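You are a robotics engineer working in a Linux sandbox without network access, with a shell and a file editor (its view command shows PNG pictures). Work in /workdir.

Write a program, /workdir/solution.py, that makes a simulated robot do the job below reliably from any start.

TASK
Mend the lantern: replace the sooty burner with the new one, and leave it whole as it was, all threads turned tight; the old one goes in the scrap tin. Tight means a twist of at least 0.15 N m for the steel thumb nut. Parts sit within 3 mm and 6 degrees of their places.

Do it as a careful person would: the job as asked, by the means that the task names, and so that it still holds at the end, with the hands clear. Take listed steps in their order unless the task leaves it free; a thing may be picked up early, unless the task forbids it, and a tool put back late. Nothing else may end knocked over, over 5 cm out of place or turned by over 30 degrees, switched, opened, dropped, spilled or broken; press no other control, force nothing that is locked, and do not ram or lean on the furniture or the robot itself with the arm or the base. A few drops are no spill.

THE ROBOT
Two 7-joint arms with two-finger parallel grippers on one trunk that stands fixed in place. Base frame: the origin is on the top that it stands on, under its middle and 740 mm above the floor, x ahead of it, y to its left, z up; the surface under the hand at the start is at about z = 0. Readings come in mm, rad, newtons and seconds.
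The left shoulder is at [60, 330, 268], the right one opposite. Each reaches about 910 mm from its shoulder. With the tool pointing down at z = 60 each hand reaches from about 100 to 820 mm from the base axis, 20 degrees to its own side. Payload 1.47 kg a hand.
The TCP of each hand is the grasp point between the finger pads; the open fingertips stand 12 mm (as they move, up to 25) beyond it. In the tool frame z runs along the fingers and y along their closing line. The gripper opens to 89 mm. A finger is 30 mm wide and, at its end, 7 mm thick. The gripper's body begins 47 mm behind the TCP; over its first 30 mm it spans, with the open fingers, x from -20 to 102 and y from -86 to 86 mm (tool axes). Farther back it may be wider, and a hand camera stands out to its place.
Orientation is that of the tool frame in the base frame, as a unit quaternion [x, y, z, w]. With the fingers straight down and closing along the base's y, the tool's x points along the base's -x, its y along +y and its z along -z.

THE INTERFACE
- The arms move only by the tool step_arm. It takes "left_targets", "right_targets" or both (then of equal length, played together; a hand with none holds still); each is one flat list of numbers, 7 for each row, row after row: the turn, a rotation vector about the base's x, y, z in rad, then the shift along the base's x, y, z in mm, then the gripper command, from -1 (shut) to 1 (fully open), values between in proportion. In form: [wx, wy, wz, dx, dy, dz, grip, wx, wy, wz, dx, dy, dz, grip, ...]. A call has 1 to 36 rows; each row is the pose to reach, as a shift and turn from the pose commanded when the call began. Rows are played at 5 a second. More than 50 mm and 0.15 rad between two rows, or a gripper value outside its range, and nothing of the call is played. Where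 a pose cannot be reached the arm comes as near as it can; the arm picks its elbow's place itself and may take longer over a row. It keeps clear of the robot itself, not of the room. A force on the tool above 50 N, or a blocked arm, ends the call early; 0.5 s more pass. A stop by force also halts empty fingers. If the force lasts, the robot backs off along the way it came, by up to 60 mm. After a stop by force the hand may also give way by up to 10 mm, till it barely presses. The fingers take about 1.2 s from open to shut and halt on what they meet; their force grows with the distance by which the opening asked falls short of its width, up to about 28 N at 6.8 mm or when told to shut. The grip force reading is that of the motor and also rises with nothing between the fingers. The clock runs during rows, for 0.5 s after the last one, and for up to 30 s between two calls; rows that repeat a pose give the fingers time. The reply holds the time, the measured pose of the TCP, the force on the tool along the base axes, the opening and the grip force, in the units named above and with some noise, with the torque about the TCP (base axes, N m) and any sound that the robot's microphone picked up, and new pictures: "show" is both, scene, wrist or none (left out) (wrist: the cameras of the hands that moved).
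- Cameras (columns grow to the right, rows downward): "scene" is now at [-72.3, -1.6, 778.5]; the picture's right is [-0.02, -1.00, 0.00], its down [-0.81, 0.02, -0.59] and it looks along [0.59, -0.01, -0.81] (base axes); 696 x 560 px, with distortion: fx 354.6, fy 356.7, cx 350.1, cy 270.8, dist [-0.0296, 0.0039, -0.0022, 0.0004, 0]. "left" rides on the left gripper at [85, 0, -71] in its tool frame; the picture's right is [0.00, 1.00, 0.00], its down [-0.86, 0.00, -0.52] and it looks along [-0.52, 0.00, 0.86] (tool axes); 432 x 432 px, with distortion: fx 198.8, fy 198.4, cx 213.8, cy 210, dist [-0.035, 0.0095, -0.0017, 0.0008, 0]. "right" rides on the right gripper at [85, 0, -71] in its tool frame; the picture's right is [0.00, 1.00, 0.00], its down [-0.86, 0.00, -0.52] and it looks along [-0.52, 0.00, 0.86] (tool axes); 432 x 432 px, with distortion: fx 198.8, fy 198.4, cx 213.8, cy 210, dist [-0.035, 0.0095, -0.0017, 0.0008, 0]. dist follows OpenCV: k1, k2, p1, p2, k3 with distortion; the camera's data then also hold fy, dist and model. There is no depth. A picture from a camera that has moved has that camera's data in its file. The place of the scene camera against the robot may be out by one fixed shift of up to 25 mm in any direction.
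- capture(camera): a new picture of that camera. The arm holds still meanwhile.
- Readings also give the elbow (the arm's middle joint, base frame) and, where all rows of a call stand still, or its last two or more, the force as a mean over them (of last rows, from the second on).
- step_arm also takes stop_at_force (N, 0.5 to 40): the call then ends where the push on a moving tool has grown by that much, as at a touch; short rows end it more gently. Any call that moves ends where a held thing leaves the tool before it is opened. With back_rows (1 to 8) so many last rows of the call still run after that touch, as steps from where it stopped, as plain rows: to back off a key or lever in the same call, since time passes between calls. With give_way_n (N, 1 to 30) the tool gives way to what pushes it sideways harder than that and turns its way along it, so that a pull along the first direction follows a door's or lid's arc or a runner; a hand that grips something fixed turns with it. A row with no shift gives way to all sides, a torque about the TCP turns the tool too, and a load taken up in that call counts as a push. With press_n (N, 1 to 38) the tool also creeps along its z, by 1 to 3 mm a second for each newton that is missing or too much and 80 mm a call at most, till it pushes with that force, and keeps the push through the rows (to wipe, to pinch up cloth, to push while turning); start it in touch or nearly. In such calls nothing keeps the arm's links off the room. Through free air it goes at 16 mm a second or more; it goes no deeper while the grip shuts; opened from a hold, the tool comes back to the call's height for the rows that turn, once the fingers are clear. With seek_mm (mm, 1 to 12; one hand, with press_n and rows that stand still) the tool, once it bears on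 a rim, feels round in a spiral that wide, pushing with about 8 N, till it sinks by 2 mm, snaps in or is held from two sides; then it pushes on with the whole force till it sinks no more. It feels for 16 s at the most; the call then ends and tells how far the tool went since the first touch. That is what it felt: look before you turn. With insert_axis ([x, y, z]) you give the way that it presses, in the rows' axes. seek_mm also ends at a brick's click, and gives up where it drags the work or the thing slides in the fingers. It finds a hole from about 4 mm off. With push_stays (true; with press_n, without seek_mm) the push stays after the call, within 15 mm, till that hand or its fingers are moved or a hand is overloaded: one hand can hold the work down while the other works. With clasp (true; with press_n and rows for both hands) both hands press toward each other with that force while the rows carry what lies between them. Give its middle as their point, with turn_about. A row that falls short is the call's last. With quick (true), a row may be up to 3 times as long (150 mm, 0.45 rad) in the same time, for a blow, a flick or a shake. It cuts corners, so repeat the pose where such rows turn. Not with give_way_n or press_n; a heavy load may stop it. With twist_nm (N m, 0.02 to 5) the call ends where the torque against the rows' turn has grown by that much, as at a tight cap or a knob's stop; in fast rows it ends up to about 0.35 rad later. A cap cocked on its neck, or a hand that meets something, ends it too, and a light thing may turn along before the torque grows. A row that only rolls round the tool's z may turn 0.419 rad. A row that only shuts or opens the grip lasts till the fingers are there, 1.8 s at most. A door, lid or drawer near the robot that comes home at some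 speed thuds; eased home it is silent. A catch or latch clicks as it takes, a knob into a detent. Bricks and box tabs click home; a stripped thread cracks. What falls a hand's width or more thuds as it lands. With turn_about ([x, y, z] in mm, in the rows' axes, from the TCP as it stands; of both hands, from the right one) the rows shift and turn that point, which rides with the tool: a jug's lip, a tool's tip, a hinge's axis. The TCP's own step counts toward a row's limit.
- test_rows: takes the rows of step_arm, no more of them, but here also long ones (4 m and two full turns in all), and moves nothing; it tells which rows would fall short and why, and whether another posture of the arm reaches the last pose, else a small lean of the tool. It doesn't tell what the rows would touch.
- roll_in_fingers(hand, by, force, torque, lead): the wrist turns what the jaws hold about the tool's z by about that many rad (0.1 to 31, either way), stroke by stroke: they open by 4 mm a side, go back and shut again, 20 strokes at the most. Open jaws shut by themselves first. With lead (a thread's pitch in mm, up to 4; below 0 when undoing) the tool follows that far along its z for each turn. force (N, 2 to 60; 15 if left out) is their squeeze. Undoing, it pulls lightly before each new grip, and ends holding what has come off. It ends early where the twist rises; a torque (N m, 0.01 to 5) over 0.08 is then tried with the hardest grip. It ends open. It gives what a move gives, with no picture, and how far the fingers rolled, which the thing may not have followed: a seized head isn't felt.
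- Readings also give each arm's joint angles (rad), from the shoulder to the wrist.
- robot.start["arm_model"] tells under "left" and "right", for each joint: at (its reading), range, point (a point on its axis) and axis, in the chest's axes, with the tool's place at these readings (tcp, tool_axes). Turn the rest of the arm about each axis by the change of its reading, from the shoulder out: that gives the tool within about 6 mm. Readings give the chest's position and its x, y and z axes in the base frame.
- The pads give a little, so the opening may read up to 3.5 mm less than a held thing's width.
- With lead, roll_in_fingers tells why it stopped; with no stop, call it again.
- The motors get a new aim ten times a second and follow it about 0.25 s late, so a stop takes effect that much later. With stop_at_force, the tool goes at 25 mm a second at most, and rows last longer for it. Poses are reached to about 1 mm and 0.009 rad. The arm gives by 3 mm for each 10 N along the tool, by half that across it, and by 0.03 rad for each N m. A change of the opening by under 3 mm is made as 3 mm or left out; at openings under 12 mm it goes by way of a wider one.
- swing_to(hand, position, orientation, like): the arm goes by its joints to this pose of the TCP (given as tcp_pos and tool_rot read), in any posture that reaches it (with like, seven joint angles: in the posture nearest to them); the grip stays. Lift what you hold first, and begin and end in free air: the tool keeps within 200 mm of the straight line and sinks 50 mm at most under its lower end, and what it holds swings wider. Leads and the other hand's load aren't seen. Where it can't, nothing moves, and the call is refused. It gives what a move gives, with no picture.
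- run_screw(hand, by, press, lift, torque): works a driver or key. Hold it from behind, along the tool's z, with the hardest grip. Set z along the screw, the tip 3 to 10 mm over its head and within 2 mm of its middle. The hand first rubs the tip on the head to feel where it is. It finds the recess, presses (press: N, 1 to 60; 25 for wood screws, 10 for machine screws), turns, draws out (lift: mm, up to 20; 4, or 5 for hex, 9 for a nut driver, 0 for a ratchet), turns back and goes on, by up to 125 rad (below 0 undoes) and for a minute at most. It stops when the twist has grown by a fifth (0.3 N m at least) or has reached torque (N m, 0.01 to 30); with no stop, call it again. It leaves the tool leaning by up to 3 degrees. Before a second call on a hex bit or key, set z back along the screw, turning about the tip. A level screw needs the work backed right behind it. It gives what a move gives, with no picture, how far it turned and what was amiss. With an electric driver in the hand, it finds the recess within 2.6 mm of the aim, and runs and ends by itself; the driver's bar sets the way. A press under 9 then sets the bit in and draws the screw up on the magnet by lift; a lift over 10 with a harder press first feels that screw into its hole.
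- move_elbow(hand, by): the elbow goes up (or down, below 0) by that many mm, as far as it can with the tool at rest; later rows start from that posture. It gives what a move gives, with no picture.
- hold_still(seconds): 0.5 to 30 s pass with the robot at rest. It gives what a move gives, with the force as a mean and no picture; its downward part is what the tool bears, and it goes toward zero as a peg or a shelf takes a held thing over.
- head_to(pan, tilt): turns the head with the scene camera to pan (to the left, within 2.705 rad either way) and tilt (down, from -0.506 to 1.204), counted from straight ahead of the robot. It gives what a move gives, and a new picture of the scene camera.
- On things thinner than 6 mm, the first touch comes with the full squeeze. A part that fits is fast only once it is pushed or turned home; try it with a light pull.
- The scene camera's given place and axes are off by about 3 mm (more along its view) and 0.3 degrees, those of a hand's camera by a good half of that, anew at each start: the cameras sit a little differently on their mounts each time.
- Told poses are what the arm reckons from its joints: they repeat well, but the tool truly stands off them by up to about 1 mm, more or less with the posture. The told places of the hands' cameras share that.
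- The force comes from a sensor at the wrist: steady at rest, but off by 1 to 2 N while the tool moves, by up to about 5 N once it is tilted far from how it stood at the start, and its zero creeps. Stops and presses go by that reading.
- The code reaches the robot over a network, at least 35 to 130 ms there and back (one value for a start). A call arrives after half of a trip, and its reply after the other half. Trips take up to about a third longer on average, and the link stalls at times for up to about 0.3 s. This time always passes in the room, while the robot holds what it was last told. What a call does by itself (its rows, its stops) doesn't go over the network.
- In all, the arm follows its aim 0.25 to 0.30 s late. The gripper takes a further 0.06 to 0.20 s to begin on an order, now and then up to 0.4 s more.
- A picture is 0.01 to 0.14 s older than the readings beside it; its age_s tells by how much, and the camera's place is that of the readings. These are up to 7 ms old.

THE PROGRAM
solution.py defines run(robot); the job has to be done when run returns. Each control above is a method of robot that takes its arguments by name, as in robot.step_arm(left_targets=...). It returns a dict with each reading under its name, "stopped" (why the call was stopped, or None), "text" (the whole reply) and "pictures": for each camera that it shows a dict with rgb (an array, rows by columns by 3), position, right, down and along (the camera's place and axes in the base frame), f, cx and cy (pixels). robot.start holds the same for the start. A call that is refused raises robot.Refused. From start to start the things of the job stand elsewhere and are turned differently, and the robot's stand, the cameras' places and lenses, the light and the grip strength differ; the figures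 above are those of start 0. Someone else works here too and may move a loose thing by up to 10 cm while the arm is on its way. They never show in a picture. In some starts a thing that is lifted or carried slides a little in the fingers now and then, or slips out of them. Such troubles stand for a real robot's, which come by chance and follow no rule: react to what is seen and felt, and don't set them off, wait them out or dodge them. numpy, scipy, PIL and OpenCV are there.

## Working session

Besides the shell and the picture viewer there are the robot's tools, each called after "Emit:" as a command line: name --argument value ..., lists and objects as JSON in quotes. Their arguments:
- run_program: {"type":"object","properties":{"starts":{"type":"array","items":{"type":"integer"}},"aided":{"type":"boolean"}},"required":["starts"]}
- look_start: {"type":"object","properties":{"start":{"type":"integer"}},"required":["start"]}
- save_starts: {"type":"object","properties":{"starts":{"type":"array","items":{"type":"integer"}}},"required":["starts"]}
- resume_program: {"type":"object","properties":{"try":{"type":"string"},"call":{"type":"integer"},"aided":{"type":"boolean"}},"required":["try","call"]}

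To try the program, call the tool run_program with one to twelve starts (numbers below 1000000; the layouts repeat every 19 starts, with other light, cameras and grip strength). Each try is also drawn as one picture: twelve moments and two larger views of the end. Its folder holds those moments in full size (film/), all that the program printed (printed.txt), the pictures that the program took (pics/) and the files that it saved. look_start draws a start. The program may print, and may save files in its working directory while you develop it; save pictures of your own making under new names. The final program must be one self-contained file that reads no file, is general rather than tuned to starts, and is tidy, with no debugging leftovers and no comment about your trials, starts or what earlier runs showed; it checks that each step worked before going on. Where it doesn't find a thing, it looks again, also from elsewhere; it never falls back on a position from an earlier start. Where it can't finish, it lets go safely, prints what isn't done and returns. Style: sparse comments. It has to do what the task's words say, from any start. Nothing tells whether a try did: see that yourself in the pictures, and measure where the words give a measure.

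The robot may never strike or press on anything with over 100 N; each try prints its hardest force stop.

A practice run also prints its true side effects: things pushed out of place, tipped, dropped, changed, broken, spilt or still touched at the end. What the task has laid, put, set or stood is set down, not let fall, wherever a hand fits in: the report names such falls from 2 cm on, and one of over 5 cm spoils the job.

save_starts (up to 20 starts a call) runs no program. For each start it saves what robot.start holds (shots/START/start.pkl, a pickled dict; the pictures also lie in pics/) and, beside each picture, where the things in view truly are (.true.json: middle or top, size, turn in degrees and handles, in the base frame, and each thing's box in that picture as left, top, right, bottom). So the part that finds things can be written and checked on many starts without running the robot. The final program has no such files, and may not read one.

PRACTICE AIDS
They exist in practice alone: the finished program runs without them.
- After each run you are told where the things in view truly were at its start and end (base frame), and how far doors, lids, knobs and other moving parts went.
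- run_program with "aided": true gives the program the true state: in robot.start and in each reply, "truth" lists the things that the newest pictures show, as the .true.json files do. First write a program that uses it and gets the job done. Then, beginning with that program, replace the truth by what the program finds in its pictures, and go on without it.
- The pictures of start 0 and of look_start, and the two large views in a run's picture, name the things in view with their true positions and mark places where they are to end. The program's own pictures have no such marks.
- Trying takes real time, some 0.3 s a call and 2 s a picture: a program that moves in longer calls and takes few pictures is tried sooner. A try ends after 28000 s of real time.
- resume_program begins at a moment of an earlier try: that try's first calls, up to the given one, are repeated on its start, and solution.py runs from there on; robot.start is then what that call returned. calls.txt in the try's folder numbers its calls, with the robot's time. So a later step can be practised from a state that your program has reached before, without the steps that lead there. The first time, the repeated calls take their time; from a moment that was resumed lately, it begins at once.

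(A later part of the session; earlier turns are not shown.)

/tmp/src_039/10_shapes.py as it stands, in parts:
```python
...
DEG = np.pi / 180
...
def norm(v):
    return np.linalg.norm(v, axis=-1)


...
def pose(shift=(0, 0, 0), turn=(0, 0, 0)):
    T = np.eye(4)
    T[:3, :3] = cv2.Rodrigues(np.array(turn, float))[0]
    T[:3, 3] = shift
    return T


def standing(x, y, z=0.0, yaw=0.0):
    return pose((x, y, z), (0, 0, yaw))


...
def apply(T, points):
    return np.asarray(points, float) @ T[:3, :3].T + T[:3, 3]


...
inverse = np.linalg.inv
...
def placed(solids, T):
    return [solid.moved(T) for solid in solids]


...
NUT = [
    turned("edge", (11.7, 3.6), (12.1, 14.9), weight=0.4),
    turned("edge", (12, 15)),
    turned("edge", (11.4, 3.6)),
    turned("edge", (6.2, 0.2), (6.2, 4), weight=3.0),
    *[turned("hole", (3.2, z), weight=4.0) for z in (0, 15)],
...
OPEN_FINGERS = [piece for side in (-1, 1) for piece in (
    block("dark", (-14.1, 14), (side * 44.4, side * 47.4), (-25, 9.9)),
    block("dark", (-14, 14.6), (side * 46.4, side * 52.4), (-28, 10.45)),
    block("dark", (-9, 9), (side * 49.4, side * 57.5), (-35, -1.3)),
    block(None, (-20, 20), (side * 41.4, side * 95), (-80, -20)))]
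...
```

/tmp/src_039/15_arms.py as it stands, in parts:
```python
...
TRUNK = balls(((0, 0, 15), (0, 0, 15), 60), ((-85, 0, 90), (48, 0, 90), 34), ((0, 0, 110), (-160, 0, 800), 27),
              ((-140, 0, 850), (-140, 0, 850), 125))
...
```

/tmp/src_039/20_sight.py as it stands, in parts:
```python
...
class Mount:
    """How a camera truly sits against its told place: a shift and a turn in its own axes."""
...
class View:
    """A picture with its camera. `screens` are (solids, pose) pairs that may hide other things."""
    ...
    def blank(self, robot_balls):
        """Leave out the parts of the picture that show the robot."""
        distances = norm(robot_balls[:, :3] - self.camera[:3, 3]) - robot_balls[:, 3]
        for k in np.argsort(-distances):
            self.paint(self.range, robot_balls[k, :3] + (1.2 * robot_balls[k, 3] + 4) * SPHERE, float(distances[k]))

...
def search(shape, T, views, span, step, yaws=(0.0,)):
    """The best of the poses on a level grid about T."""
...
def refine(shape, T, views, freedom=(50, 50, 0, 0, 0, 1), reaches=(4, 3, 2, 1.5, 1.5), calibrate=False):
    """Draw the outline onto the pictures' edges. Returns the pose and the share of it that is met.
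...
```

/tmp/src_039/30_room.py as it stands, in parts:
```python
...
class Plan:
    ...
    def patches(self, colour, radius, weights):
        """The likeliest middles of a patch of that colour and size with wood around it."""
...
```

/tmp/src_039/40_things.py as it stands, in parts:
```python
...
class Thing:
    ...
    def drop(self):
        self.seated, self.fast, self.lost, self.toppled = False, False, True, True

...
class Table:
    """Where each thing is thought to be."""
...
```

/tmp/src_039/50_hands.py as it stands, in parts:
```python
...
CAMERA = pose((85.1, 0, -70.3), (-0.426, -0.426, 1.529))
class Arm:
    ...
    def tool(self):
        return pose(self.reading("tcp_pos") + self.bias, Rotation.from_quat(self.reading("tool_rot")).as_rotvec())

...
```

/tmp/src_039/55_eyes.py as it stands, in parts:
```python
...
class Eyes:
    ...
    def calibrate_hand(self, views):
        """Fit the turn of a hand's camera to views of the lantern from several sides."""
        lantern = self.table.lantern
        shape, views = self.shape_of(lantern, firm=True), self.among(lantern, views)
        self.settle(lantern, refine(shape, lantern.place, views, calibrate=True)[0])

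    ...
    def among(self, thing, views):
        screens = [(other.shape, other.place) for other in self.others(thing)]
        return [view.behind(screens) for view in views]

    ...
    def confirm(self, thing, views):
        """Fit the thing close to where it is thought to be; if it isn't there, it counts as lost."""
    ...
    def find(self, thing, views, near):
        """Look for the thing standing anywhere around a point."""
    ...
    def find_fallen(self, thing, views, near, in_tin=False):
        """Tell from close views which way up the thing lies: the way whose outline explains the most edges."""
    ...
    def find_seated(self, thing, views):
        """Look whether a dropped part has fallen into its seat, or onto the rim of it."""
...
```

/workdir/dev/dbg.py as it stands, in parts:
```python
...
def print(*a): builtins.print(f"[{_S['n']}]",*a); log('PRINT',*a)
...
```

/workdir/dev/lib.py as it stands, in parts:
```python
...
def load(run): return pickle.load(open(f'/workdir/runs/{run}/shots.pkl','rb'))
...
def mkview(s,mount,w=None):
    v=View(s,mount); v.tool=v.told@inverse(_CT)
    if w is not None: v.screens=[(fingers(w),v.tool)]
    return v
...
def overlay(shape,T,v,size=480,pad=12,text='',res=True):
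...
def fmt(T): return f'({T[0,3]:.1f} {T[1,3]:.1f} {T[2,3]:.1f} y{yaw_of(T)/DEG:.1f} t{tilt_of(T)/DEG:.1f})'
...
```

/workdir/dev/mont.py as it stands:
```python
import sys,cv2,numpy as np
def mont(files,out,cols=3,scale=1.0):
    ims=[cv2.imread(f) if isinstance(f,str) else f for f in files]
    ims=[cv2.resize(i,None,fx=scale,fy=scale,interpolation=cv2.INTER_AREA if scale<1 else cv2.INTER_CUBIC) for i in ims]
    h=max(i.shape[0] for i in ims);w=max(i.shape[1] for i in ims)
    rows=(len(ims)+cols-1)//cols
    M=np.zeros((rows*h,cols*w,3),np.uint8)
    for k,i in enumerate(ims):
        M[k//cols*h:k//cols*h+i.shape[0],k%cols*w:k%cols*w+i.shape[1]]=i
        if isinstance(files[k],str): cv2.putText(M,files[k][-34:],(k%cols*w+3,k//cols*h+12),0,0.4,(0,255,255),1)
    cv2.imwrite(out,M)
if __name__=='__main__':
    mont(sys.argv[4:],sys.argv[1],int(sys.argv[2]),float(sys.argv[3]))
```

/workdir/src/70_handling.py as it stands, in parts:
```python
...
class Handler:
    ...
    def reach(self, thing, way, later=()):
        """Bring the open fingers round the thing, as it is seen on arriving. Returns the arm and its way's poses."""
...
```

```bash
cd /workdir/dev; cat dbg.py; cat lib.py | head -60; cat rec.py; cat q3.py | head -80
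```

```text
# ======================= DEV ONLY =======================
import builtins, pickle, time, traceback, os
_log=open('log.txt','w'); _S={'n':0,'t':0,'truth':None,'shots':[],'job':None,'fits':[]}
def log(*a): builtins.print(*a,file=_log,flush=True)
def print(*a): builtins.print(f"[{_S['n']}]",*a); log('PRINT',*a)
def fmt(T): return 'None' if T is None else f'({T[0,3]:.1f} {T[1,3]:.1f} {T[2,3]:.1f} y{yaw_of(T)/DEG:.1f} t{tilt_of(T)/DEG:.1f})'
_KEY={'lantern':'base','scrap tin':'lan scrap'}
def _true(thing,place=None):
    place=thing.place if place is None else place
    c=[t for t in _S['truth'] or [] if _KEY.get(thing.name,thing.name.replace('first ','').replace('second ','')) in t['name']]
    if not c: return ''
    t=min(c,key=lambda t:norm(np.array(t.get('centre') or t['top'])[:2]-place[:2,3])); y=t['yaw']*DEG; p=np.array(t.get('centre') or t['top'])
    if 'burner' in t['name']: p[:2]+=6*np.array([-np.sin(y),np.cos(y)])
    z=t.get('foot_top_z',[0])[0]
    return f"err({place[0,3]-p[0]:.1f} {place[1,3]-p[1]:.1f} {place[2,3]-z:.1f} y{0 if thing.round else wrap(yaw_of(place)-y)/DEG:.0f}) truetilt {t.get('tilt')}"
class _Robot:
    def __init__(s,r): s.r=r; s.start=r.start; s.Refused=r.Refused
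    def __getattr__(s,name):
        def f(**kw):
            _S['n']+=1
            h=kw.get('hand') or ('left' if 'left_targets' in kw else 'right' if 'right_targets' in kw else _S.get('h')); _S['h']=h
            a={k:(len(v)//7 if k.endswith('targets') else np.round(v,2).tolist() if not isinstance(v,str) else v) for k,v in kw.items() if k not in('orientation','hand')}
            try: r=getattr(s.r,name)(**kw)
            except s.Refused as e: log(_S['n'],name,a,'REFUSED',e); raise
            if r.get('pictures'): _S['truth']=r.get('truth'); _S['pic']=r['pictures']
            if name in('capture','head_to'):
                log(_S['n'],name,a)
                if name=='head_to': _S['shots'].append(dict(n=_S['n'],pic=r['pictures']['scene'],truth=r.get('truth'),state=_state(),side='scene'))
                return r
            R=Rotation.from_quat(r[h+'_tool_rot']).as_matrix(); _S['t']=r['t']
            log(_S['n'],r['t'],name[:5],h[0],' '.join(f'{k[-7:]}={v}' for k,v in a.items()),'->',r[h+'_tcp_pos'],f"y{np.degrees(np.arctan2(R[1,0],R[0,0])):.1f}",'F',r[h+'_contact_force'],'T',r[h+'_torque'][2],'w',r[h+'_gripper_width'],r[h+'_joint angles'] if name=='swing_to' else '',(r['stopped'] or '')[:90])
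            for ln in r['text'].split('\n'):
                if ln and not ln.startswith(('left_','right_','chest','head pan','t:','stopped')) and 'joints allow' not in ln and 'so far' not in ln: log('   >>',ln[:300])
            return r
        return f
def _state():
    j=_S['job']
    if not hasattr(j,'arms'): return None
    T=j.table; th=[T.lantern,T.tin,*T.parts]
    return pickle.dumps(dict(things={t.name:{k:v for k,v in vars(t).items() if k in('place','seated','lost','fast','toppled','seat')} for t in th},
        arms={h:dict({k:v for k,v in vars(a).items() if k not in('robot','load','mount','reply','hold')},mount=vars(a.mount),load=a.load and a.load.name,reply={k:v for k,v in a.reply.items() if k not in('pictures','truth')}) for h,a in j.arms.items()},
        worker=j.planner.worker,home=j.table.home,head_shift=j.eyes.head_shift))
def _restore(j,blob,room=None):
    d=pickle.loads(blob); T=j.table; th={t.name:t for t in [T.lantern,T.tin,*T.parts]}
    for n,v in d['things'].items(): vars(th[n]).update(v)
    for h,v in d['arms'].items():
        a=j.arms[h]; vars(a.mount).update(v.pop('mount')); v['load']=th.get(v['load']); vars(a).update(v)
    j.planner.worker,j.table.home,j.eyes.head_shift=d['worker'],d['home'],d['head_shift']
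    if room: T.room=Room.__new__(Room); vars(T.room).update(room)
_refine=refine
def refine(*a,**k):
    T,q=_refine(*a,**k); _S['fits'].append((T,q,a[1])); return T,q
def _spy(cls,name,after):
    f=getattr(cls,name)
    def g(self,*a,**k):
        n=len(_S['fits']); r=None
        try: r=f(self,*a,**k); return r
        finally: after(self,a,r,_S['fits'][n:])
    setattr(cls,name,g)
def _q(fits): return ' '.join(f'q{q:.2f}{np.round((inverse(S)@T)[:3,3],1).tolist()}' for T,q,S in fits)
_spy(Eyes,'hand_view',lambda s,a,r,f:len(a)==1 and _S['shots'].append(dict(n=_S['n'],pic=_S['pic'][a[0].side],truth=_S['truth'],state=_state(),side=a[0].side)))
_spy(Eyes,'confirm',lambda s,a,r,f:log('  CONFIRM',a[0].name,'seated'*bool(a[0].seated),fmt(a[0].place),_q(f),_true(a[0])))
_spy(Eyes,'find',lambda s,a,r,f:log('  FIND',a[0].name,r,fmt(a[0].place),_q(f),_true(a[0])))
_spy(Eyes,'find_fallen',lambda s,a,r,f:log('  FALLEN',a[0].name,r,fmt(a[0].place),len(a[1]),[round(float(x[1]),2) for x in f],_true(a[0])))
_spy(Eyes,'find_seated',lambda s,a,r,f:log('  INSEAT',a[0].name,r,fmt(a[0].place),_q(f),_true(a[0])))
_spy(Planner,'rescue',lambda s,a,r,f:log('  RESCUE',a[0].name,fmt(a[0].place),r and (r[0].side,fmt(r[0].poses[1]),fmt(r[1].poses[1]),fmt(r[2]),np.round(r[1].joints[1],2).tolist())))
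_spy(Eyes,'check_grip',lambda s,a,r,f:log('  GRIP',a[0].load.name,fmt(a[0].load.place),_q(f),_true(a[0].load)))
_spy(Eyes,'calibrate_hand',lambda s,a,r,f:log('  CAL',len(a[0]),np.round(a[0][0].mount.error[:3],2),np.round(a[0][0].mount.error[3:]/DEG,2),_q(f),_true(s.table.lantern)))
_spy(Eyes,'calibrate_head',lambda s,a,r,f:log('  HEAD',np.round(s.head_shift)))
_spy(Handler,'wrench',lambda s,a,r,f:log('  WRENCH',a[1].name,a[3],r))
def _mark(self,name,step,f=Job.attempt):
    log('STEP',name,'call',_S['n'],'t',_S['t'],'cpu',round(time.process_time()))
    _S.setdefault('states',{})[_S['n']]=(name,_state())
    return f(self,name,step)
Job.attempt=_mark
def run(robot):
    job=_S['job']=Job.__new__(Job)
    try:
        r=_Robot(robot)
        if RESUME:
            d=pickle.loads(RESUME); r.start=dict(robot.start,pictures={h:dict(d['pics'][h],rgb=np.zeros((432,432,3),np.uint8)) for h in HANDS})
            job.__init__(r); _restore(job,d['state'],d['room']); _S['n']=d['n']; steps=job.steps(); job.steps=lambda:steps[[n for n,_ in steps].index(d['name']):]
        else: job.__init__(r)
        globals().get('probe',Job.work)(job)
    except Exception as e: log(traceback.format_exc()); print('CRASH',repr(e))
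    finally:
        log('END t',_S['t'],'cpu',round(time.process_time()))
        pickle.dump(dict(shots=_S['shots'],states=_S.get('states'),room=job.table.room and vars(job.table.room),start=r.start),open('rec.pkl','wb'))
import glob,sys,pickle,json,time
sys.path.insert(0,'/workdir/dev')
exec(compile(''.join(open(f).read() for f in sorted(glob.glob('/workdir/src/*.py'))),'ALL','exec'))
from mont import mont
np.set_printoptions(suppress=True,precision=2,linewidth=160)
def load(run): return pickle.load(open(f'/workdir/runs/{run}/shots.pkl','rb'))
_CT=pose((85.1,0,-70.3),(-0.426,-0.426,1.529))
def mkview(s,mount,w=None):
    v=View(s,mount); v.tool=v.told@inverse(_CT)
    if w is not None: v.screens=[(fingers(w),v.tool)]
    return v
def truth(s,name,k=0):
    t=[t for t in s['truth'] if name in t['name']][k]; y=t['yaw']*DEG; c=np.array(t['centre'])
    if 'burner' in t['name']: c[:2]+=6*np.array([-np.sin(y),np.cos(y)])
    return standing(c[0],c[1],t['foot_top_z'][0],y)
def overlay(shape,T,v,size=480,pad=12,text='',res=True):
    o=Outline(shape,T,v); px=v.project(apply(T,o.points))
    if len(px)==0: px=v.project(T[None,:3,3]); res=False
    c=(px.min(0)+px.max(0))/2; half=(px.max(0)-px.min(0)).max()/2+pad; k=size/2/half
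    M=np.array([[k,0,size/2-k*c[0]],[0,k,size/2-k*c[1]]])
    im=cv2.warpAffine(((v.rgb[...,::-1]/255)**0.75*255).astype(np.uint8),M,(size,size),flags=cv2.INTER_CUBIC)
    if res:
        off,cl=o.offsets(T,1.5)
        for p,f,q in zip(px,off,cl):
            cv2.circle(im,tuple(np.round(M@[*p,1]).astype(int)),1,(0,255,0) if abs(f)<1.2 and q>0.5 else (0,0,255),-1)
    cv2.putText(im,text,(3,13),0,0.45,(0,255,255)); return im
def fmt(T): return f'({T[0,3]:.1f} {T[1,3]:.1f} {T[2,3]:.1f} y{yaw_of(T)/DEG:.1f} t{tilt_of(T)/DEG:.1f})'
def survey(i):
    d=load(f'0{23 if i<10 else 24}_start{i}'); s=d['start']; V=[]
    Q={h:np.array(s[h+'_joint angles']) for h in HANDS}; B={h:body(h,Q[h])[0] for h in HANDS}; m=Mount(12,0.005)
    for r in d['head']:
        v=View(r['pictures']['scene'],m); v.blank(np.vstack([B['left'],B['right'],TRUNK[:-3]])); V.append(v)
    for h in HANDS:
        v=mkview(s['pictures'][h],Mount(1.5,0.003),89); v.blank(np.vstack([B[h][BALL_LINK<6],B[OTHER[h]],TRUNK])); V.append(v)
    tr={t['name']:t for r in d['head']+[s] for t in r['truth']}
    return V,Q,tr
# offline replay of recorded shots
import glob,sys,pickle,time,os,types
sys.path.insert(0,'/workdir/dev'); os.chdir('/tmp')
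exec(compile(''.join(open(f).read() for f in sorted(glob.glob('/workdir/src/*.py')))+open('/workdir/dev/dbg.py').read().split("_refine=refine")[0],'ALL','exec'))
print=builtins.print
from mont import mont
np.set_printoptions(suppress=True,precision=2,linewidth=170)
src=open('/workdir/dev/lib.py').read(); exec(src[src.index('def overlay'):src.index('def fmt')])
class Rec:
    def __init__(s,run):
        s.name=run; s.d=pickle.load(open(f'/workdir/runs/{run}/rec.pkl','rb')); s.shots=s.d['shots']
        s.job=Job(types.SimpleNamespace(start=s.d['start'])); s.T=s.job.table; s.eyes=s.job.eyes
    def at(s,shot):
        if isinstance(shot,int): shot=[x for x in s.shots if x['n']==shot][0]
        _restore(s.job,shot['state'],s.d['room']); _S['truth']=shot['truth']
        if shot['side']=='scene':
            s.eyes.robot.head_to=lambda **k:dict(pictures=dict(scene=shot['pic'])); return None,s.eyes.head_views((0,))[0]
        arm=s.job.arms[shot['side']]; return arm,s.view(arm,shot)
    def view(s,arm,shot): return s.eyes.hand_view(arm,dict(pictures={arm.side:shot['pic']}))
def true(thing,truth=None,near=None):
    near=thing.place if near is None else near
    c=[t for t in truth or _S['truth'] or [] if _KEY.get(thing.name,thing.name.replace('first ','').replace('second ','')) in t['name']]
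    if not c: return None
    t=min(c,key=lambda t:norm(np.array(t.get('centre') or t['top'])-near[:3,3])); y=t['yaw']*DEG; p=np.array(t.get('centre') or t['top'])
    if 'burner' in t['name']: p[:2]+=6*np.array([-np.sin(y),np.cos(y)])
    return standing(*p[:2],t.get('foot_top_z',[0])[0],y)
class _TimeUp(Exception): pass
def probe(job):
    H=job.handler; T=job.table; rng=np.random.default_rng(int(job.eyes.robot.start['pictures']['left']['rgb'].sum()%100000)+SEED)
    done=set(); lower=H.lower
    def lower2(arm,goal):
        thing=arm.load
        if thing.name in done or rng.random()>PROB[thing.name.split()[-1]]: done.add(thing.name); return lower(arm,goal)
        done.add(thing.name); up=arm.aim; out=up[:2,3]-FOOT[arm.side]; out=out/norm(out)*(1 if norm(out)>480 else -1)
        ang={'nut':rng.uniform(35,50),'hood':48,'globe':32}[thing.name.split()[-1]]*DEG
        R=pose(up[:3,3],ang*np.array([out[1],-out[0],0]))@pose(-up[:3,3]); a=R@up
        h={'nut':rng.uniform(25,60),'hood':12,'globe':3}[thing.name.split()[-1]]
        p=R@thing.place; b=raised(a,(thing.grounded(p)-p)[2,3]+h)
        arm.glide(raised(up,15)); arm.glide(raised(a,15)); arm.glide(b,5,stop_at_force=3)
        log('SLIP',thing.name,fmt(thing.place)); w=min(arm.width+30,89); arm.load=None; thing.drop()
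        arm.play([(arm.aim,w)]*5); arm.glide(backed(arm.aim,30)); arm.glide(raised(arm.aim,50)); arm.glide(raised(up,60))
        raise Trouble('toppled on purpose')
    H.lower=lower2
    succ=job.succeeds
    def succ2(name,*s):
        if _S['t']>TMAX: raise _TimeUp()
        return succ(name,*s)
    job.succeeds=succ2
    steps=job.steps(); job.steps=lambda:[s for s in steps if not('burner' in s[0] and not s[0].startswith('find')) and not s[0].startswith('stand')]
    job.work()
SEED=1; TMAX=2200; PROB={"globe":0.6,"hood":0.6,"nut":0.8}
```

```bash
cd /workdir/dev
cat > n0.py <<'E'
exec(open('/workdir/dev/lib.py').read())
import types
RUN='039_start418'
def pic(n,side='*',run=None):
    f=glob.glob(f'/workdir/runs/{run or RUN}/pics/{n:03d}_{side}.json')[0]; d=json.load(open(f)); d['rgb']=cv2.imread(f[:-4]+'png')[...,::-1]; return d
M=Mount(1.5,0.003)
b=View(pic(0,'left'),M); print(refine(OPEN_FINGERS,b.told@inverse(CAMERA),[b],[0]*6,(7,5,3,2,1.5,1.5),True)[1])
def V(n,w=89): return mkview(pic(n),M,w)
T=Table(); E=Eyes(None,{},T)
for n in T.nuts: n.drop()
T.lantern.place=standing(600,50); T.lantern.lost=True
for p in T.seated: p.place=T.lantern.place@p.seat
vs=[V(n) for n in (254,257,260,263)]
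print(E.find(T.lantern,vs,np.array([600,50])),fmt(T.lantern.place))
E.calibrate_hand(vs); print(fmt(T.lantern.place),M.error)
E
cat > n1.py <<'E'
exec(open('/workdir/dev/n0.py').read())
vs=[V(235),V(239),V(243,32)]
E.confirm(T.lantern,vs); L=T.lantern.place; print(fmt(L))
nut=T.nuts[1]; ws=E.among(nut,vs); ims=[]
for tilt in (90,-90):
    P=L@pose((-38,0,168),(0,tilt*DEG,0))@pose((0,0,-8))
    P=search(NUT,P,ws,6,1)[0]
    lv=pose(apply(P,(0,0,8))); sh=placed(NUT,inverse(lv)@P)
    F,q=refine(sh,lv,ws,(5,5,5,.3,.3,.3)); P=F@inverse(lv)@P; R=inverse(L)@P
    print(tilt,q,apply(R,(0,0,8)),R[:3,2])
    ims+=[overlay(NUT,P,v) for v in ws]
cv2.imwrite('a.png',np.vstack([np.hstack(ims[:3]),np.hstack(ims[3:])]))
E
python n1.py
```

```text
0.9553750395774842
True (647.1 75.3 0.0 y-150.6 t0.0)
(647.0 75.2 0.0 y-150.8 t0.0) [ 0.64 -0.24 -0.4   0.    0.    0.  ]
(646.1 74.8 0.0 y-150.1 t0.0)
90 0.7229704835240283 [-40.55   2.03 167.88] [ 1.    0.02 -0.1 ]
-90 0.6390458175611978 [-36.48   2.27 167.6 ] [-1.   -0.04 -0.05]
```

View /workdir/dev/a.png

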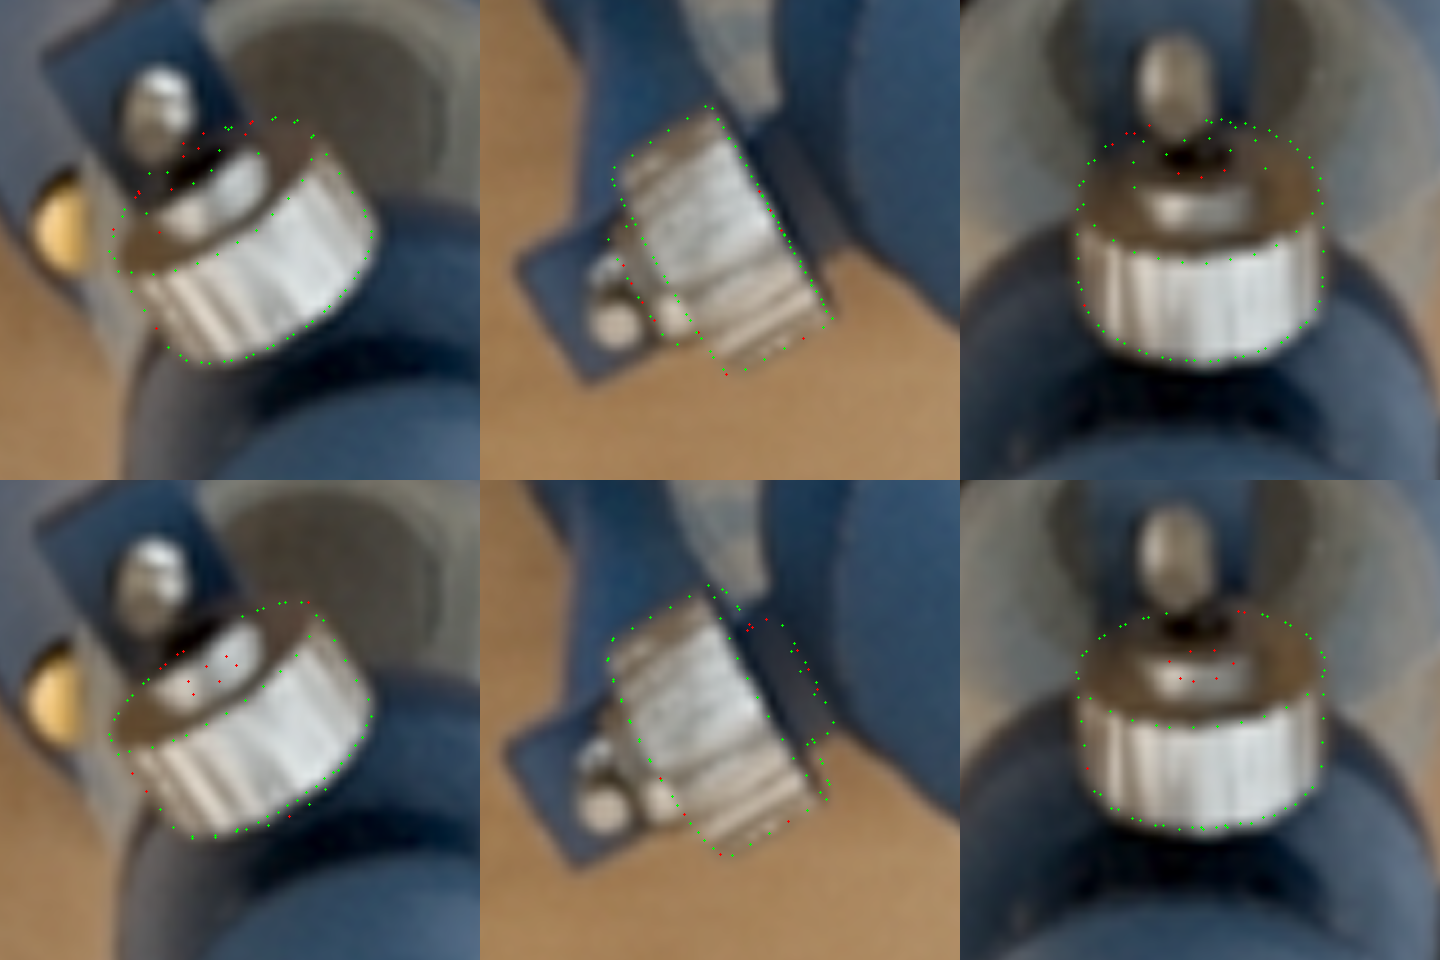

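```bash
cd /workdir/dev; grep -h "INSEAT.*nut" ../runs/0{29,3[2-8]}_*/log.txt -H | cut -c9-200
cat > n2.py <<'E'
exec(open('/workdir/dev/n0.py').read())
nut=T.nuts[1]
_r=refine
def refine(*a,**k):
    o=_r(*a,**k); print('   ',fmt(o[0]),round(o[1],2)); return o
for ns in ((235,239),(254,257,260)):
    vs=[V(n) for n in ns]; nut.drop(); E.confirm(T.lantern,vs); nut.place=T.lantern.place@nut.seat
    print(ns,E.find_seated(nut,vs))
nut.drop()
n1=T.nuts[0]; n1.toppled=False; n1.place=standing(560,230); print(E.find(n1,[V(n) for n in (254,257,260)],np.array([560,230])),fmt(n1.place))
vs=[V(n) for n in (329,332,335)]
for n in (329,332,335,339,343): print(n,fmt(V(n).tool))
for v in vs: v.blank(TRUNK)
P=E.patches(nut,vs,V(329).tool[:2,3],450); print(P)
vs=[V(339),V(343)]
near=min(P,key=lambda p:norm(p-vs[0].tool[:2,3]))
print(near,E.find_fallen(nut,vs,near),fmt(nut.place))
cv2.imwrite('a.png',np.hstack([overlay(NUT,nut.place,v,pad=50) for v in vs]))
E
python n2.py
```

```text
033_start191/log.txt:  INSEAT first thumb nut True (344.9 293.5 161.8 y-132.9 t0.0) q0.94[-0.4, 0.3, 0.0] q0.51[0.1, -0.7, -0.0] err(-1.1 0.5 -0.2 y0) truetilt 0
033_start200/log.txt:  INSEAT first thumb nut True (304.8 63.4 161.8 y-168.3 t0.0) q0.94[0.4, 0.7, 0.0] q0.55[0.4, -0.3, -0.0] err(0.8 0.4 -0.2 y0) truetilt 0
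033_start228/log.txt:  INSEAT second thumb nut False (633.8 93.3 233.5 y-149.7 t0.9) q0.28[-0.5, 0.1, -0.0] q0.30[-0.5, 0.4, -0.0] err(41.8 -140.7 233.5 y0) truetilt 0
033_start236/log.txt:  INSEAT second thumb nut True (116.7 697.3 161.8 y-110.1 t0.0) q0.94[-0.4, 0.3, 0.0] q0.52[0.5, 0.9, 0.0] err(-0.3 -0.7 -0.2 y0) truetilt 0
034_start194/log.txt:  INSEAT first thumb nut False (201.3 32.7 188.7 y-88.9 t1.0) q0.29[0.3, 0.6, -0.0] q0.25[0.4, -0.6, -0.0] err(-9.7 -10.3 193.7 y0) truetilt 90
034_start230/log.txt:  INSEAT second thumb nut True (657.3 164.6 161.8 y-130.5 t0.0) q0.95[0.8, 0.4, 0.0] q0.47[1.1, -0.5, -0.0] err(-0.7 -0.4 -0.2 y0) truetilt 0
034_start231/log.txt:  INSEAT first thumb nut True (309.6 -200.6 161.8 y-98.7 t0.0) q0.94[-0.5, -0.2, 0.0] q0.42[0.1, -0.1, -0.0] err(-0.4 0.4 -0.2 y0) truetilt 0
034_start236/log.txt:  INSEAT second thumb nut True (117.0 697.6 161.8 y-110.2 t0.0) q0.92[-0.2, 0.5, 0.0] q0.59[0.3, 0.3, 0.0] err(-0.0 -0.4 -0.2 y0) truetilt 0
034_start243/log.txt:  INSEAT first thumb nut True (365.7 33.1 161.8 y67.1 t0.0) q0.93[0.4, -0.7, 0.0] q0.56[0.8, -0.5, 0.0] err(-0.3 1.1 -0.2 y0) truetilt 0
036_start246/log.txt:  INSEAT first thumb nut False (267.8 501.2 226.1 y-55.2 t0.0) q0.26[0.4, -0.7, -0.0] q0.27[0.0, -0.2, -0.0] err(58.8 -84.8 70.1 y0) truetilt 0
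038_start404/log.txt:  INSEAT second thumb nut False (530.2 -70.8 225.2 y-103.4 t0.1) q0.24[0.4, -0.4, -0.0] q0.22[-0.4, 0.1, -0.0] 
0.9553750395774842
True (647.1 75.3 0.0 y-150.6 t0.0)
(647.0 75.2 0.0 y-150.8 t0.0) [ 0.64 -0.24 -0.4   0.    0.    0.  ]
    (646.3 74.7 0.0 y0.6 t0.0) 0.88
    (692.8 102.4 161.8 y-0.1 t0.0) 0.42
    (693.2 100.0 167.0 y-0.0 t0.0) 0.32
(235, 239) True
    (647.0 75.2 0.0 y-0.6 t0.0) 0.88
    (691.0 99.2 161.8 y0.1 t0.0) 0.27
    (695.1 97.7 167.0 y-0.0 t0.0) 0.23
(254, 257, 260) False
    (590.3 229.8 -0.0 y0.0 t0.0) 0.92
    (697.6 38.4 0.0 y-0.0 t0.0) 0.24
    (724.8 423.5 0.0 y-0.0 t0.0) 0.25
    (432.9 415.4 -0.0 y0.0 t0.0) 0.24
True (590.3 229.8 -0.0 y0.0 t0.0)
329 (543.0 324.4 290.1 y60.1 t179.5)
332 (553.2 362.4 290.2 y-90.1 t179.2)
335 (570.5 332.3 290.4 y149.9 t179.6)
339 (493.9 48.8 66.9 y30.1 t179.6)
343 (530.4 186.0 66.8 y-59.7 t179.4)
[array([580., 100.]), array([295.,  75.]), array([295.,  -5.]), array([575.,  90.])]
    (584.6 89.9 -0.0 y0.0 t0.0) 0.18
    (587.9 83.8 0.0 y74.2 t1.8) 0.18
    (588.9 82.7 0.0 y96.4 t4.0) 0.28
    (578.3 95.5 0.0 y-104.9 t0.6) 0.21
    (575.6 81.4 0.0 y-93.9 t0.5) 0.33
    (585.6 101.8 0.0 y-0.0 t0.2) 0.12
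[575.  90.] False (692.3 100.6 156.0 y-150.7 t0.0)
```

View /workdir/dev/a.png

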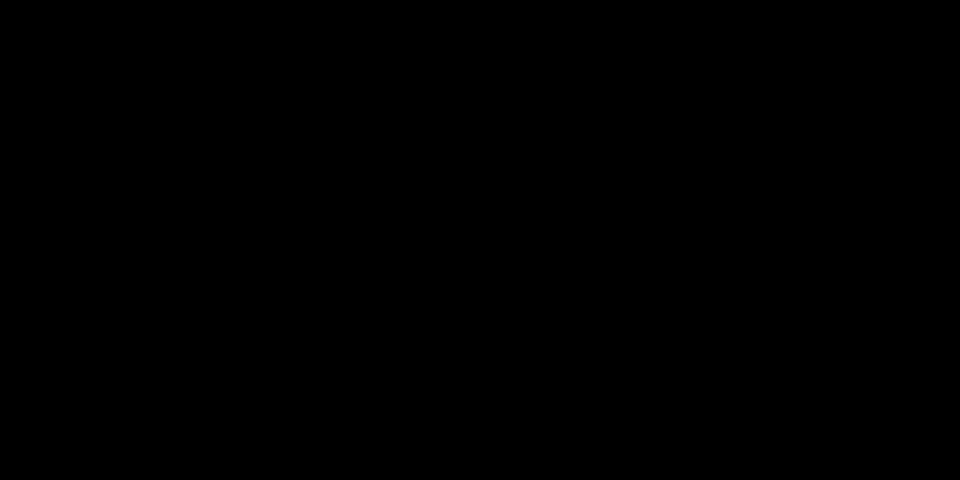

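```bash
cd /workdir/dev; grep "FALLEN.*nut" ../runs/0{29,3[2-8]}_*/log.txt -H | sed 's/..\/runs\///; s/\/log.txt:  FALLEN//; s/ thumb nut//' | cut -c1-190
sed -i 's/^near=min.*/near=np.array([580.,100])/' n2.py; python n2.py | tail -8
```

```text
029_start236 first True (344.0 754.9 0.0 y-0.0 t0.0) 4 [0.89, 0.36, 0.37, 0.41, 0.37, 0.52] err(0.0 -1.1 0.0 y0) truetilt 0
032_start230 first True (488.8 229.3 -0.0 y0.0 t0.0) 4 [0.86, 0.38, 0.38, 0.36, 0.35, 0.53] err(-0.2 0.3 -0.0 y0) truetilt 0
033_start195 first True (589.1 -155.0 0.0 y-0.0 t0.0) 4 [0.86, 0.3, 0.35, 0.34, 0.32, 0.51] err(-0.9 -0.0 0.0 y0) truetilt 0
033_start195 second True (343.7 -399.8 0.0 y-0.0 t0.0) 4 [0.9, 0.35, 0.38, 0.35, 0.32, 0.51] err(-0.3 0.2 0.0 y0) truetilt 0
033_start228 second False (633.8 93.3 233.5 y-149.7 t0.9) 3 [0.08, 0.18, 0.13, 0.14, 0.18, 0.07] err(41.8 -140.7 233.5 y0) truetilt 0
033_start228 second False (633.8 93.3 233.5 y-149.7 t0.9) 3 [0.27, 0.3, 0.33, 0.37, 0.34, 0.25] err(41.8 -140.7 233.5 y0) truetilt 0
033_start228 second False (633.8 93.3 233.5 y-149.7 t0.9) 2 [0.2, 0.32, 0.38, 0.4, 0.36, 0.18] 
033_start228 second False (633.8 93.3 233.5 y-149.7 t0.9) 2 [0.16, 0.34, 0.34, 0.33, 0.36, 0.21] err(41.8 -140.7 233.5 y0) truetilt 0
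033_start228 second False (633.8 93.3 233.5 y-149.7 t0.9) 2 [0.0, 0.0, 0.0, 0.0, 0.0, 0.0] err(41.8 -140.7 233.5 y0) truetilt 0
033_start228 second False (633.8 93.3 233.5 y-149.7 t0.9) 4 [0.15, 0.22, 0.13, 0.18, 0.21, 0.13] err(41.8 -140.7 233.5 y0) truetilt 0
033_start228 second False (633.8 93.3 233.5 y-149.7 t0.9) 2 [0.16, 0.2, 0.37, 0.33, 0.14, 0.14] err(41.8 -140.7 233.5 y0) truetilt 0
033_start228 second False (633.8 93.3 233.5 y-149.7 t0.9) 4 [0.16, 0.2, 0.16, 0.18, 0.21, 0.15] err(41.8 -140.7 233.5 y0) truetilt 0
033_start228 second False (633.8 93.3 233.5 y-149.7 t0.9) 3 [0.08, 0.12, 0.07, 0.05, 0.04, 0.05] err(41.8 -140.7 233.5 y0) truetilt 0
033_start228 second False (633.8 93.3 233.5 y-149.7 t0.9) 4 [0.14, 0.15, 0.14, 0.18, 0.16, 0.15] err(41.8 -140.7 233.5 y0) truetilt 0
033_start228 second True (611.2 15.7 12.1 y160.8 t90.1) 3 [0.16, 0.25, 0.43, 0.36, 0.29, 0.21] err(19.2 -218.3 12.1 y0) truetilt 0
033_start231 second True (345.1 19.8 0.0 y-0.0 t0.0) 3 [0.85, 0.45, 0.3, 0.37, 0.43, 0.54] err(-0.9 0.8 0.0 y0) truetilt 0
033_start236 first True (-81.2 801.3 0.0 y-0.0 t0.0) 3 [0.81, 0.31, 0.39, 0.42, 0.33, 0.54] err(-0.2 -0.7 0.0 y0) truetilt 0
033_start239 first True (485.9 91.0 0.0 y0.0 t0.0) 4 [0.92, 0.34, 0.37, 0.41, 0.35, 0.51] err(0.9 -0.0 0.0 y0) truetilt 0
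033_start243 first True (518.9 -190.7 0.0 y-0.0 t0.0) 3 [0.87, 0.34, 0.4, 0.37, 0.36, 0.48] err(-0.1 -0.7 0.0 y0) truetilt 0
033_start244 second True (739.0 162.0 12.3 y75.9 t90.5) 2 [0.29, 0.7, 0.7, 0.37, 0.36, 0.27] err(-6.0 1.0 17.3 y0) truetilt 90
034_start191 second True (528.2 346.5 0.0 y-0.0 t0.0) 3 [0.88, 0.31, 0.38, 0.38, 0.36, 0.5] err(-0.8 -0.5 0.0 y0) truetilt 0
034_start194 first True (204.9 37.9 12.1 y135.4 t90.6) 2 [0.35, 0.48, 0.66, 0.49, 0.48, 0.36] err(-6.1 -5.1 17.1 y0) truetilt 90
034_start195 first True (589.4 -157.0 0.0 y-0.0 t0.0) 4 [0.87, 0.34, 0.33, 0.34, 0.39, 0.49] err(-0.6 0.0 0.0 y0) truetilt 0
034_start200 first True (415.2 -85.6 0.0 y0.0 t0.0) 4 [0.84, 0.35, 0.38, 0.37, 0.37, 0.49] err(1.2 0.4 0.0 y0) truetilt 0
034_start228 first True (589.6 230.3 0.0 y0.0 t0.0) 4 [0.88, 0.36, 0.36, 0.33, 0.35, 0.53] err(0.6 0.3 0.0 y0) truetilt 0
034_start244 second True (659.8 229.6 0.0 y-0.0 t0.0) 4 [0.85, 0.34, 0.34, 0.37, 0.37, 0.49] err(0.8 -0.4 0.0 y0) truetilt 0
035_start390 first True (414.5 -83.7 0.0 y0.0 t0.0) 4 [0.87, 0.37, 0.35, 0.38, 0.4, 0.53] 
036_start191 first True (474.8 207.6 12.3 y125.7 t89.7) 4 [0.34, 0.46, 0.7, 0.4, 0.5, 0.36] err(-6.2 -4.4 17.3 y0) truetilt 90
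036_start191 second True (362.5 497.4 0.0 y-0.0 t0.0) 3 [0.87, 0.37, 0.32, 0.39, 0.38, 0.54] err(-0.5 -0.6 0.0 y0) truetilt 0
036_start200 first True (409.3 -112.8 12.4 y-21.4 t89.9) 4 [0.36, 0.44, 0.56, 0.4, 0.68, 0.43] err(3.3 7.2 17.4 y0) truetilt 90
036_start200 second True (334.3 284.5 12.9 y81.5 t90.8) 4 [0.34, 0.69, 0.68, 0.35, 0.5, 0.32] err(-6.7 2.5 17.9 y0) truetilt 90
036_start200 first True (383.1 -125.2 12.4 y54.0 t88.7) 4 [0.32, 0.63, 0.37, 0.47, 0.36, 0.31] err(-4.9 4.8 17.4 y0) truetilt 90
036_start200 first True (484.9 -189.9 -0.0 y0.0 t0.0) 2 [0.98, 0.39, 0.37, 0.31, 0.36, 0.52] err(0.9 1.1 -0.0 y0) truetilt 0
036_start200 second True (601.9 381.9 11.9 y-8.6 t90.8) 4 [0.36, 0.65, 0.43, 0.47, 0.66, 0.35] err(0.9 6.9 16.9 y0) truetilt 90
036_start200 second True (575.4 323.5 0.0 y0.0 t0.0) 3 [0.88, 0.32, 0.32, 0.41, 0.4, 0.49] err(-0.6 -0.5 0.0 y0) truetilt 0
036_start202 first True (282.5 179.9 -0.0 y-0.0 t0.0) 2 [0.86, 0.32, 0.34, 0.39, 0.37, 0.5] err(-0.5 -0.1 -0.0 y0) truetilt 0
036_start202 second True (196.0 68.5 0.0 y-0.0 t0.0) 3 [0.87, 0.36, 0.32, 0.38, 0.3, 0.51] err(-1.0 0.5 0.0 y0) truetilt 0
036_start228 first True (603.3 228.7 -0.0 y-0.0 t0.0) 4 [0.85, 0.34, 0.34, 0.32, 0.28, 0.52] err(0.3 0.7 -0.0 y0) truetilt 0
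036_start230 first True (470.4 243.5 12.2 y112.7 t89.9) 4 [0.31, 0.38, 0.58, 0.42, 0.5, 0.31] err(-7.6 -2.5 17.2 y0) truetilt 90
036_start230 second True (533.1 53.9 15.4 y0.0 t177.6) 2 [0.74, 0.46, 0.43, 0.38, 0.4, 0.79] err(-0.9 -0.1 15.4 y0) truetilt 180
036_start230 first True (496.1 254.3 15.5 y0.0 t179.2) 4 [0.57, 0.41, 0.49, 0.48, 0.41, 0.81] err(-0.9 0.3 15.5 y0) truetilt 180
036_start230 first True (586.4 296.3 12.2 y86.4 t90.3) 4 [0.34, 0.65, 0.66, 0.46, 0.53, 0.28] err(-7.6 0.3 17.2 y0) truetilt 90
036_start230 first True (661.2 334.7 0.0 y0.0 t0.0) 4 [0.89, 0.4, 0.37, 0.43, 0.35, 0.55] err(-0.8 -0.3 0.0 y0) truetilt 0
036_start230 second True (483.6 266.1 12.2 y45.7 t90.3) 4 [0.35, 0.75, 0.33, 0.5, 0.34, 0.4] err(-5.4 5.1 17.2 y0) truetilt 90
036_start230 second True (484.3 335.3 12.3 y45.0 t90.8) 4 [0.34, 0.7, 0.41, 0.55, 0.37, 0.36] err(-5.7 5.3 17.3 y0) truetilt 90
036_start230 second False (519.6 229.9 5.5 y44.9 t0.0) 3 [0.09, 0.1, 0.09, 0.09, 0.1, 0.09] err(6.6 81.9 5.5 y0) truetilt 0
036_start230 second False (519.6 229.9 5.5 y44.9 t0.0) 3 [0.15, 0.32, 0.22, 0.23, 0.13, 0.13] err(6.6 81.9 5.5 y0) truetilt 0
036_start230 second False (519.6 229.9 5.5 y44.9 t0.0) 4 [0.24, 0.34, 0.32, 0.31, 0.24, 0.22] err(6.6 81.9 5.5 y0) truetilt 0
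036_start230 second True (512.4 147.7 -0.0 y-0.0 t0.0) 3 [0.92, 0.45, 0.41, 0.32, 0.36, 0.6] err(-0.6 -0.3 -0.0 y0) truetilt 0
036_start231 first True (467.0 -66.0 0.0 y0.0 t0.0) 4 [0.88, 0.38, 0.38, 0.36, 0.36, 0.52] err(0.0 1.0 0.0 y0) truetilt 0
036_start231 second True (328.3 39.6 0.0 y-0.0 t0.0) 4 [0.88, 0.4, 0.32, 0.34, 0.31, 0.55] err(-0.7 0.6 0.0 y0) truetilt 0
036_start235 second True (209.0 -178.2 -0.0 y-0.0 t0.0) 4 [0.84, 0.41, 0.4, 0.27, 0.32, 0.53] err(-1.0 1.8 -0.0 y0) truetilt 0
036_start236 first True (-36.2 733.5 0.0 y-0.0 t0.0) 3 [0.88, 0.36, 0.43, 0.35, 0.36, 0.5] err(-0.2 -0.5 0.0 y0) truetilt 0
036_start239 second True (199.6 -67.4 0.0 y0.0 t0.0) 4 [0.88, 0.39, 0.34, 0.4, 0.37, 0.5] err(0.6 0.6 0.0 y0) truetilt 0
036_start242 first True (405.1 230.6 12.1 y59.2 t90.9) 4 [0.23, 0.68, 0.32, 0.46, 0.25, 0.3] err(-6.9 4.6 17.1 y0) truetilt 90
036_start242 second True (568.4 -63.2 -0.0 y-0.0 t0.0) 3 [0.84, 0.3, 0.29, 0.32, 0.32, 0.5] err(-0.6 0.8 -0.0 y0) truetilt 0
036_start242 first True (414.2 299.8 12.1 y91.0 t92.8) 4 [0.27, 0.6, 0.62, 0.31, 0.25, 0.26] err(-8.8 -0.2 17.1 y0) truetilt 90
036_start242 first True (625.4 335.6 -0.0 y-0.0 t0.0) 4 [0.83, 0.38, 0.33, 0.33, 0.35, 0.49] err(-0.6 0.6 -0.0 y0) truetilt 0
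036_start246 first True (382.4 290.6 15.5 y-0.0 t179.3) 2 [0.52, 0.41, 0.56, 0.52, 0.37, 0.74] err(-0.6 -0.4 15.5 y0) truetilt 180
036_start246 second True (361.5 430.9 0.0 y-0.0 t0.0) 4 [0.85, 0.29, 0.3, 0.33, 0.33, 0.48] err(-0.5 -0.1 0.0 y0) truetilt 0
036_start246 first True (416.6 682.5 12.4 y-179.4 t90.4) 3 [0.33, 0.49, 0.41, 0.56, 0.34, 0.29] err(-0.4 -8.5 17.4 y0) truetilt 90
036_start246 first True (449.7 613.8 12.6 y179.8 t90.9) 4 [0.34, 0.51, 0.71, 0.71, 0.37, 0.38] err(-0.3 -8.2 17.6 y0) truetilt 90
036_start246 first True (555.8 650.0 0.0 y-0.0 t0.0) 4 [0.87, 0.35, 0.37, 0.36, 0.35, 0.52] err(-0.2 -1.0 0.0 y0) truetilt 0
038_start404 second True (500.0 70.5 -0.0 y0.0 t0.0) 3 [0.86, 0.35, 0.38, 0.36, 0.37, 0.49] 
038_start408 second True (548.9 -140.4 15.7 y0.0 t178.6) 4 [0.57, 0.46, 0.49, 0.45, 0.47, 0.75] 
038_start408 second True (519.7 -84.0 12.3 y43.9 t89.8) 4 [0.33, 0.6, 0.37, 0.38, 0.32, 0.39] 
038_start408 second True (591.1 -120.8 0.0 y-0.0 t0.0) 3 [0.87, 0.44, 0.36, 0.39, 0.37, 0.48] 
[array([580., 100.]), array([295.,  75.]), array([295.,  -5.]), array([575.,  90.])]
    (587.6 105.5 -0.0 y-0.0 t0.0) 0.14
    (592.6 95.6 -0.1 y63.3 t0.8) 0.45
    (590.0 87.4 0.0 y85.3 t1.9) 0.4
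    (592.9 96.7 -0.0 y-112.8 t3.3) 0.31
    (592.7 103.3 0.0 y-88.5 t1.2) 0.17
    (585.0 98.6 -0.0 y-0.0 t0.0) 0.11
[580. 100.] True (585.3 99.3 11.9 y63.3 t89.2)
```

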